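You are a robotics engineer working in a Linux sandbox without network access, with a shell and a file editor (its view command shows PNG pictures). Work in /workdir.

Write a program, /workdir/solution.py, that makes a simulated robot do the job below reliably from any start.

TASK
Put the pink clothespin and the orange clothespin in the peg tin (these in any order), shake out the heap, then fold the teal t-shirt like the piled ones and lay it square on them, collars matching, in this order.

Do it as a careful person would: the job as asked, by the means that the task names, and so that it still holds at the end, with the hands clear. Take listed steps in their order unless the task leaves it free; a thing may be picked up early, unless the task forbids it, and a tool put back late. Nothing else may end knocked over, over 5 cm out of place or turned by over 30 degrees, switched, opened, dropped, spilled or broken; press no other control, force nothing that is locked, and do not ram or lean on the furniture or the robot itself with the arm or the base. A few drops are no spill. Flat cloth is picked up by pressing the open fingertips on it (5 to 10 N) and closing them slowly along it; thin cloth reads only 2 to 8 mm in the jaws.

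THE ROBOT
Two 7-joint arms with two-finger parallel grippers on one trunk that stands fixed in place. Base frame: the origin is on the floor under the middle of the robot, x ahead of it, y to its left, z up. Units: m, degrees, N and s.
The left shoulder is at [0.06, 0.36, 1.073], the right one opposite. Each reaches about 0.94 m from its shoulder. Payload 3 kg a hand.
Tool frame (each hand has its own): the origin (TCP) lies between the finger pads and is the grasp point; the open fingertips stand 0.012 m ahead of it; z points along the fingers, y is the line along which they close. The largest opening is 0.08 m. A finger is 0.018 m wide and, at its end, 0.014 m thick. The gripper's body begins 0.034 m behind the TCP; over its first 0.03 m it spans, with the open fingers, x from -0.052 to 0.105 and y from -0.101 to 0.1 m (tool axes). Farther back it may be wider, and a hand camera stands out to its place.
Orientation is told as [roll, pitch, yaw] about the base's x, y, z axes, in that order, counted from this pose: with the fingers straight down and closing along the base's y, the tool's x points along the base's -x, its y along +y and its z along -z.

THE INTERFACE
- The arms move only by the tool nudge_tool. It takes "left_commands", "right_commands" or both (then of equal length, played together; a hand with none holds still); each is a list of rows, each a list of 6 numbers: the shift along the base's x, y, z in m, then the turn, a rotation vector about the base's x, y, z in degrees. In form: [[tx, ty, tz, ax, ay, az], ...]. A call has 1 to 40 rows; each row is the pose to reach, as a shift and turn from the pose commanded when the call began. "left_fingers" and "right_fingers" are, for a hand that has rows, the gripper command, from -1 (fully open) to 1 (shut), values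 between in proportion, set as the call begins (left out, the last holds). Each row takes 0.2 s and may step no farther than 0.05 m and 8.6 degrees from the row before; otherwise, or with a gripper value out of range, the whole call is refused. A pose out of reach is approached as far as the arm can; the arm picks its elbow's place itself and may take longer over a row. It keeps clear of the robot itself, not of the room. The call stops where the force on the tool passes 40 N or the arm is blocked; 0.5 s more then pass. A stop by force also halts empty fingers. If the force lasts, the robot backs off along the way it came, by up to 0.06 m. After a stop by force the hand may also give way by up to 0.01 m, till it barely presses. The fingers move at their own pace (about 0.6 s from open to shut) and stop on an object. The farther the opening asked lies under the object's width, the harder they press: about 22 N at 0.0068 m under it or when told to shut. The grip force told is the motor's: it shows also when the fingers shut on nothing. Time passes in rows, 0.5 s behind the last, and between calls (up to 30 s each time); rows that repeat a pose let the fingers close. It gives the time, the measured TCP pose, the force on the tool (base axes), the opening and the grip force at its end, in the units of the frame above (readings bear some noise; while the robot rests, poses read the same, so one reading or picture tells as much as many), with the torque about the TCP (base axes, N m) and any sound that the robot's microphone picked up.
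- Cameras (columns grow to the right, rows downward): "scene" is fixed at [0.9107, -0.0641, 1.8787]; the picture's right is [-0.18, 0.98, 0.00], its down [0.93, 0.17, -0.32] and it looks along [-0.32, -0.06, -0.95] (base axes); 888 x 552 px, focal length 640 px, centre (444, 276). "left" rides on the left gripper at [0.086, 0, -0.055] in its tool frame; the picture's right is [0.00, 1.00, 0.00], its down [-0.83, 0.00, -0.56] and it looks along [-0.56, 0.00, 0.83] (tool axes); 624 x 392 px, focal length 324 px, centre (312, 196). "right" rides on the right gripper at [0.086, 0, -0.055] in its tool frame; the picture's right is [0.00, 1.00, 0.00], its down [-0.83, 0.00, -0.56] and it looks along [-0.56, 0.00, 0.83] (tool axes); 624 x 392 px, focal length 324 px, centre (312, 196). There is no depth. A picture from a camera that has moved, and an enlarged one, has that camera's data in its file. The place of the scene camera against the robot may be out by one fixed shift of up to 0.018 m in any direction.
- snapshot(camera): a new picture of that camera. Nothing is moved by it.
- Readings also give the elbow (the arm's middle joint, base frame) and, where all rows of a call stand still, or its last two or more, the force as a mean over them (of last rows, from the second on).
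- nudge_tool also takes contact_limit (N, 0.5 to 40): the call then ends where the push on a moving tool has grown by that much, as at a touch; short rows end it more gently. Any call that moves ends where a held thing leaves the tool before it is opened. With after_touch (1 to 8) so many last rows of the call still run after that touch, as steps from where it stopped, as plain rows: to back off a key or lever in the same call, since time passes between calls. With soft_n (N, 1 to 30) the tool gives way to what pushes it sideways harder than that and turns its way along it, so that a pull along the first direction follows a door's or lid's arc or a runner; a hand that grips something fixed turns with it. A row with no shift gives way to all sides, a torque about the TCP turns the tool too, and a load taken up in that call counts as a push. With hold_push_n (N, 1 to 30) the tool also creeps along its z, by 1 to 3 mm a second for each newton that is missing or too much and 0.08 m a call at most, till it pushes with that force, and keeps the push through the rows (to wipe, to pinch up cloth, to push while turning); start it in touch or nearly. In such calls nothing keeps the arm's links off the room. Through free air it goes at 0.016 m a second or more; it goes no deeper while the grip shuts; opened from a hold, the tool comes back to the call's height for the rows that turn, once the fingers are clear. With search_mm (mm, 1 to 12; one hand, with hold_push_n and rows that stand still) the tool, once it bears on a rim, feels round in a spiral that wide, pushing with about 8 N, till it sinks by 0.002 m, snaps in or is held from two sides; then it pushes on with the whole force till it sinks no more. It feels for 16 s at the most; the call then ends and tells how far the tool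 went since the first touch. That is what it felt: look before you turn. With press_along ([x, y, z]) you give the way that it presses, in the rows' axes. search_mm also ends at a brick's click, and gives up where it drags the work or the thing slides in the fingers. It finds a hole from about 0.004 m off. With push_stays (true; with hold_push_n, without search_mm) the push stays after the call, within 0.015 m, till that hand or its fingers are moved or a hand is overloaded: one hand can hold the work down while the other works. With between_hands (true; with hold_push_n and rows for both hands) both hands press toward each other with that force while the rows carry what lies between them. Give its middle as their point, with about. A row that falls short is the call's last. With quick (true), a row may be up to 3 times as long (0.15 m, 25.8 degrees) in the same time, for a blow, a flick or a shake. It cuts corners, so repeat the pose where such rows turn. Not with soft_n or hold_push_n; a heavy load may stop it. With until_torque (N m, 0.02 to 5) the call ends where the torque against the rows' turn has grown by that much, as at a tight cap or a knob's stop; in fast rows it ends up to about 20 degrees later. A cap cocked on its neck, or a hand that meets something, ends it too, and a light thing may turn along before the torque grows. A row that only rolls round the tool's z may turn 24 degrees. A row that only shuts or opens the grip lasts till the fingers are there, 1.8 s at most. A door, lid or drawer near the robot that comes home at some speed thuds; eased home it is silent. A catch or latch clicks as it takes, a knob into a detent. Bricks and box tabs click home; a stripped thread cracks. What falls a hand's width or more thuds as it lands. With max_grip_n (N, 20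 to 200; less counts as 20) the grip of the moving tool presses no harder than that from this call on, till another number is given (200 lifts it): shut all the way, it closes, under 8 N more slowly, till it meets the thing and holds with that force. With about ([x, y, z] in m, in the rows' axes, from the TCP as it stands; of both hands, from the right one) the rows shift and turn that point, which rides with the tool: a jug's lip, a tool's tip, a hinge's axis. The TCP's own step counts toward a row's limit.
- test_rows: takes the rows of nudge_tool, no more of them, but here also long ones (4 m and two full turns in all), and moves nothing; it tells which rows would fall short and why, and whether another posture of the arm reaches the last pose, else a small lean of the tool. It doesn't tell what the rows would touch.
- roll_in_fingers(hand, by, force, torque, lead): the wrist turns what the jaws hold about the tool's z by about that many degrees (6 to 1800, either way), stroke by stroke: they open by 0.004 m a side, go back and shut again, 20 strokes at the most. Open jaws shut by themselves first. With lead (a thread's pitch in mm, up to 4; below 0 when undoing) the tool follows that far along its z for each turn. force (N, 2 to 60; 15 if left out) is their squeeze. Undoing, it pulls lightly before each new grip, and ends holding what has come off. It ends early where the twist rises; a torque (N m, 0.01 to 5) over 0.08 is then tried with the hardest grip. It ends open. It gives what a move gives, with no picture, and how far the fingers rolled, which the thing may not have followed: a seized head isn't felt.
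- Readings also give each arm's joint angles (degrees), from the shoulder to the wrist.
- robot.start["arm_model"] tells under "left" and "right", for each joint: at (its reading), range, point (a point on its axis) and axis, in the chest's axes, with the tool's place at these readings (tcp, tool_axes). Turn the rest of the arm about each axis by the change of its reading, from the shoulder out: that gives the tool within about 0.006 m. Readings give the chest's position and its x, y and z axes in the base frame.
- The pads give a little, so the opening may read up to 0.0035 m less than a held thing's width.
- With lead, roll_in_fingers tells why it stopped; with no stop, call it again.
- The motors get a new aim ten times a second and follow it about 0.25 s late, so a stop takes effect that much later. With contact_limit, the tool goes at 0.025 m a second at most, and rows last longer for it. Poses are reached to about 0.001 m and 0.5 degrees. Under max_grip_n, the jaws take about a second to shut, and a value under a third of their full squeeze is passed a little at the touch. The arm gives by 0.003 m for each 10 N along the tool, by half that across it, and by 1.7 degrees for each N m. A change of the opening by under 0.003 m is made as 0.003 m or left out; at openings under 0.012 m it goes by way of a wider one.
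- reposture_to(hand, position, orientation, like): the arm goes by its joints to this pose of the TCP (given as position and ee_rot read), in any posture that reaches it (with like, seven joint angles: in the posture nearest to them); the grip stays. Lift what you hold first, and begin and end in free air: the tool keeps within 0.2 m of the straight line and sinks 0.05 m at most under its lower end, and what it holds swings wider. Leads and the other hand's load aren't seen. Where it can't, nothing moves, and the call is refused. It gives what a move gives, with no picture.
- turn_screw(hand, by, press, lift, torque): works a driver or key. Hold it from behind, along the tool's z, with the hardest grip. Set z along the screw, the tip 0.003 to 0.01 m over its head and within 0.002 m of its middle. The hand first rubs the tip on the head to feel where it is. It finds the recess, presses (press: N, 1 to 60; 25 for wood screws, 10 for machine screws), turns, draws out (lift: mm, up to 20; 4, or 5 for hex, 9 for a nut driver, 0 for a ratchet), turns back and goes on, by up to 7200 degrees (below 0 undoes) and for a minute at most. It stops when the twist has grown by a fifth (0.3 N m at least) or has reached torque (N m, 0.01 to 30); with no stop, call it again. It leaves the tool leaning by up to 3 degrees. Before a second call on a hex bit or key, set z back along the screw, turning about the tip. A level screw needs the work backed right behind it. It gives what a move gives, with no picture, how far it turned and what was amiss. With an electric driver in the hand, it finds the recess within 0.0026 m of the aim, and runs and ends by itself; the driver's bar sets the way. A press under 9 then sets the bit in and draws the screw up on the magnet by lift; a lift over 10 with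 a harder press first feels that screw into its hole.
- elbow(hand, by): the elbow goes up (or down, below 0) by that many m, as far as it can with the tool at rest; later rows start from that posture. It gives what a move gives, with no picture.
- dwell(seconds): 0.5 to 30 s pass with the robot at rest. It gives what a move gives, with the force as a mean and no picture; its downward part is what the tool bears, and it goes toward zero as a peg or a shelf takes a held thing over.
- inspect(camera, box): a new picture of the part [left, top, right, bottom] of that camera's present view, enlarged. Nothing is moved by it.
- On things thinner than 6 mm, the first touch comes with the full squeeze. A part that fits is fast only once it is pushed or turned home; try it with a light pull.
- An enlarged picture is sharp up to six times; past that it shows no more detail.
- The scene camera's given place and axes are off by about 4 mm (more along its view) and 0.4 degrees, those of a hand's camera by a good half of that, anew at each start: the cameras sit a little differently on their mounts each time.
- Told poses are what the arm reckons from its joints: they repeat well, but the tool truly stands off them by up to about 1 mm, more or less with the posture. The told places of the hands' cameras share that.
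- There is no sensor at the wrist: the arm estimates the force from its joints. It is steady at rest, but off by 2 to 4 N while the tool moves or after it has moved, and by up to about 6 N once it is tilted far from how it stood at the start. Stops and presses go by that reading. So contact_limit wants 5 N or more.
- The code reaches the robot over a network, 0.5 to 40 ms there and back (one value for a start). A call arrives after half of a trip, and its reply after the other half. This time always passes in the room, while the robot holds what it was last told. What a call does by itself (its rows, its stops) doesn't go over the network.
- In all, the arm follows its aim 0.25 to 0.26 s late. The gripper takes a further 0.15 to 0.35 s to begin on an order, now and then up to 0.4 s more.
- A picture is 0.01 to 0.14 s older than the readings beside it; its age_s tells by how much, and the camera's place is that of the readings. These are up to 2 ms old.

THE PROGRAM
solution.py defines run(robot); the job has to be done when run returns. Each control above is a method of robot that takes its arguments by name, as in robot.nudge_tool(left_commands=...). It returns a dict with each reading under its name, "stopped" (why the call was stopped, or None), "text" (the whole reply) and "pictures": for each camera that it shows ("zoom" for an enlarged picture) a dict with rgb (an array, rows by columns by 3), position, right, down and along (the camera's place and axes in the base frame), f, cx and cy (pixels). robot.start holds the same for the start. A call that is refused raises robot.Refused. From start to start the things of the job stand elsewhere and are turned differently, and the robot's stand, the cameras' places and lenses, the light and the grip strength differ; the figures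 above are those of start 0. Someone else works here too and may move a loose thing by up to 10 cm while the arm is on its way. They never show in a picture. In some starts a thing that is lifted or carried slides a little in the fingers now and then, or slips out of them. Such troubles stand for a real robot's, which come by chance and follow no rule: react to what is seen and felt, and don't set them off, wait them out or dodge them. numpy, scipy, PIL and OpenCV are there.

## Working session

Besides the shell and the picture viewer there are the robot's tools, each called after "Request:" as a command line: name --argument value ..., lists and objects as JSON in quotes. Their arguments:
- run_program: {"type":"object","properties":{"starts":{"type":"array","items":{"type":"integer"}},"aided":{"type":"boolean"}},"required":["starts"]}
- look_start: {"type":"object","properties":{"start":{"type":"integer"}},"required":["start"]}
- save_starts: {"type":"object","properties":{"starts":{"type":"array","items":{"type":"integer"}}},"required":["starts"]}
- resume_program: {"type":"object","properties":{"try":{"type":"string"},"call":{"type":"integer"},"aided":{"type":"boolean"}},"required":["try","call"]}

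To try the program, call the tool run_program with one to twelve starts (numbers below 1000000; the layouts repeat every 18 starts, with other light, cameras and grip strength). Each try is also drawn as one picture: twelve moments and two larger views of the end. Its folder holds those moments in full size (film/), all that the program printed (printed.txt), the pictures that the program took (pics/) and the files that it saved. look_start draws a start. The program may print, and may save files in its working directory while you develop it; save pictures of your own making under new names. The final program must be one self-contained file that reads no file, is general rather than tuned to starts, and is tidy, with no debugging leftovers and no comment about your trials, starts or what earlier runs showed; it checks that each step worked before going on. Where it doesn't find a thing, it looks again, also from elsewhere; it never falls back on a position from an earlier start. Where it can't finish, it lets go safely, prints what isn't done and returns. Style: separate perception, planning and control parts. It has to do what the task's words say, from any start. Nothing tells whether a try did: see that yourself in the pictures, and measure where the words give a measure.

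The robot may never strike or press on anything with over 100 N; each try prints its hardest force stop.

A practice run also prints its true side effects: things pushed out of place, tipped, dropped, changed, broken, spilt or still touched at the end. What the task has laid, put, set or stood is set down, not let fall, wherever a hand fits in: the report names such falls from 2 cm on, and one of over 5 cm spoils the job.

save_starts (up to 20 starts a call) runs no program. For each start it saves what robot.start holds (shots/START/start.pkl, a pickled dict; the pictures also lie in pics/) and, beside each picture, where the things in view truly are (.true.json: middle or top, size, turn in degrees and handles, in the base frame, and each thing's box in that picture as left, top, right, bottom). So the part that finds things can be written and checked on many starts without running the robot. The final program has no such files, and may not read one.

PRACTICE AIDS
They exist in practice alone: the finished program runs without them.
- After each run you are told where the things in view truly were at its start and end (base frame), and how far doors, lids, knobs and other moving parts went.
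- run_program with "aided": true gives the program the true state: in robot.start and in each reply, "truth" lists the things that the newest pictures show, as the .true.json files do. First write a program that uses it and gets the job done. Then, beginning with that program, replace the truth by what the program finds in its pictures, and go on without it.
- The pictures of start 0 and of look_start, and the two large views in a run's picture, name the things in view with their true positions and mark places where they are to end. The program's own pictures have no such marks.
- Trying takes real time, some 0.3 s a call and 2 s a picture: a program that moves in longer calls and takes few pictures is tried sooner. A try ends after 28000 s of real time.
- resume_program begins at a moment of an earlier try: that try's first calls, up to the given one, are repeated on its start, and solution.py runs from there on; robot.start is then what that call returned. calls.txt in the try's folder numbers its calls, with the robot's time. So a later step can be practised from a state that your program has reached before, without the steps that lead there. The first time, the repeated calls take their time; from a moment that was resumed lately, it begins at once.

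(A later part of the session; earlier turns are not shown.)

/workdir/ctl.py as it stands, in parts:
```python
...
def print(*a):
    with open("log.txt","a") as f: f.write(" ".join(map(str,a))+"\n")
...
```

```bash
cd /workdir && python - <<'E'
import ast,builtins
src=open('solution.py').read(); t=ast.parse(src)
stored={n.id for n in ast.walk(t) if isinstance(n,ast.Name) and isinstance(n.ctx,ast.Store)}
stored|={n.name for n in ast.walk(t) if isinstance(n,(ast.FunctionDef,ast.ClassDef,ast.ExceptHandler))}|{n.arg for n in ast.walk(t) if isinstance(n,ast.arg)}
stored|={(a.asname or a.name) for n in ast.walk(t) if isinstance(n,(ast.Import,ast.ImportFrom)) for a in n.names}
used={n.id for n in ast.walk(t) if isinstance(n,ast.Name) and isinstance(n.ctx,ast.Load)}
attrs={n.attr for n in ast.walk(t) if isinstance(n,ast.Attribute)}
print('undefined',used-stored-set(dir(builtins))); print('unused',stored-used-attrs-{None}); print('longest line',max(map(len,src.split('\n'))))
E
```

```text
undefined set()
unused {'_', 'run', '__init__'}
longest line 120
```

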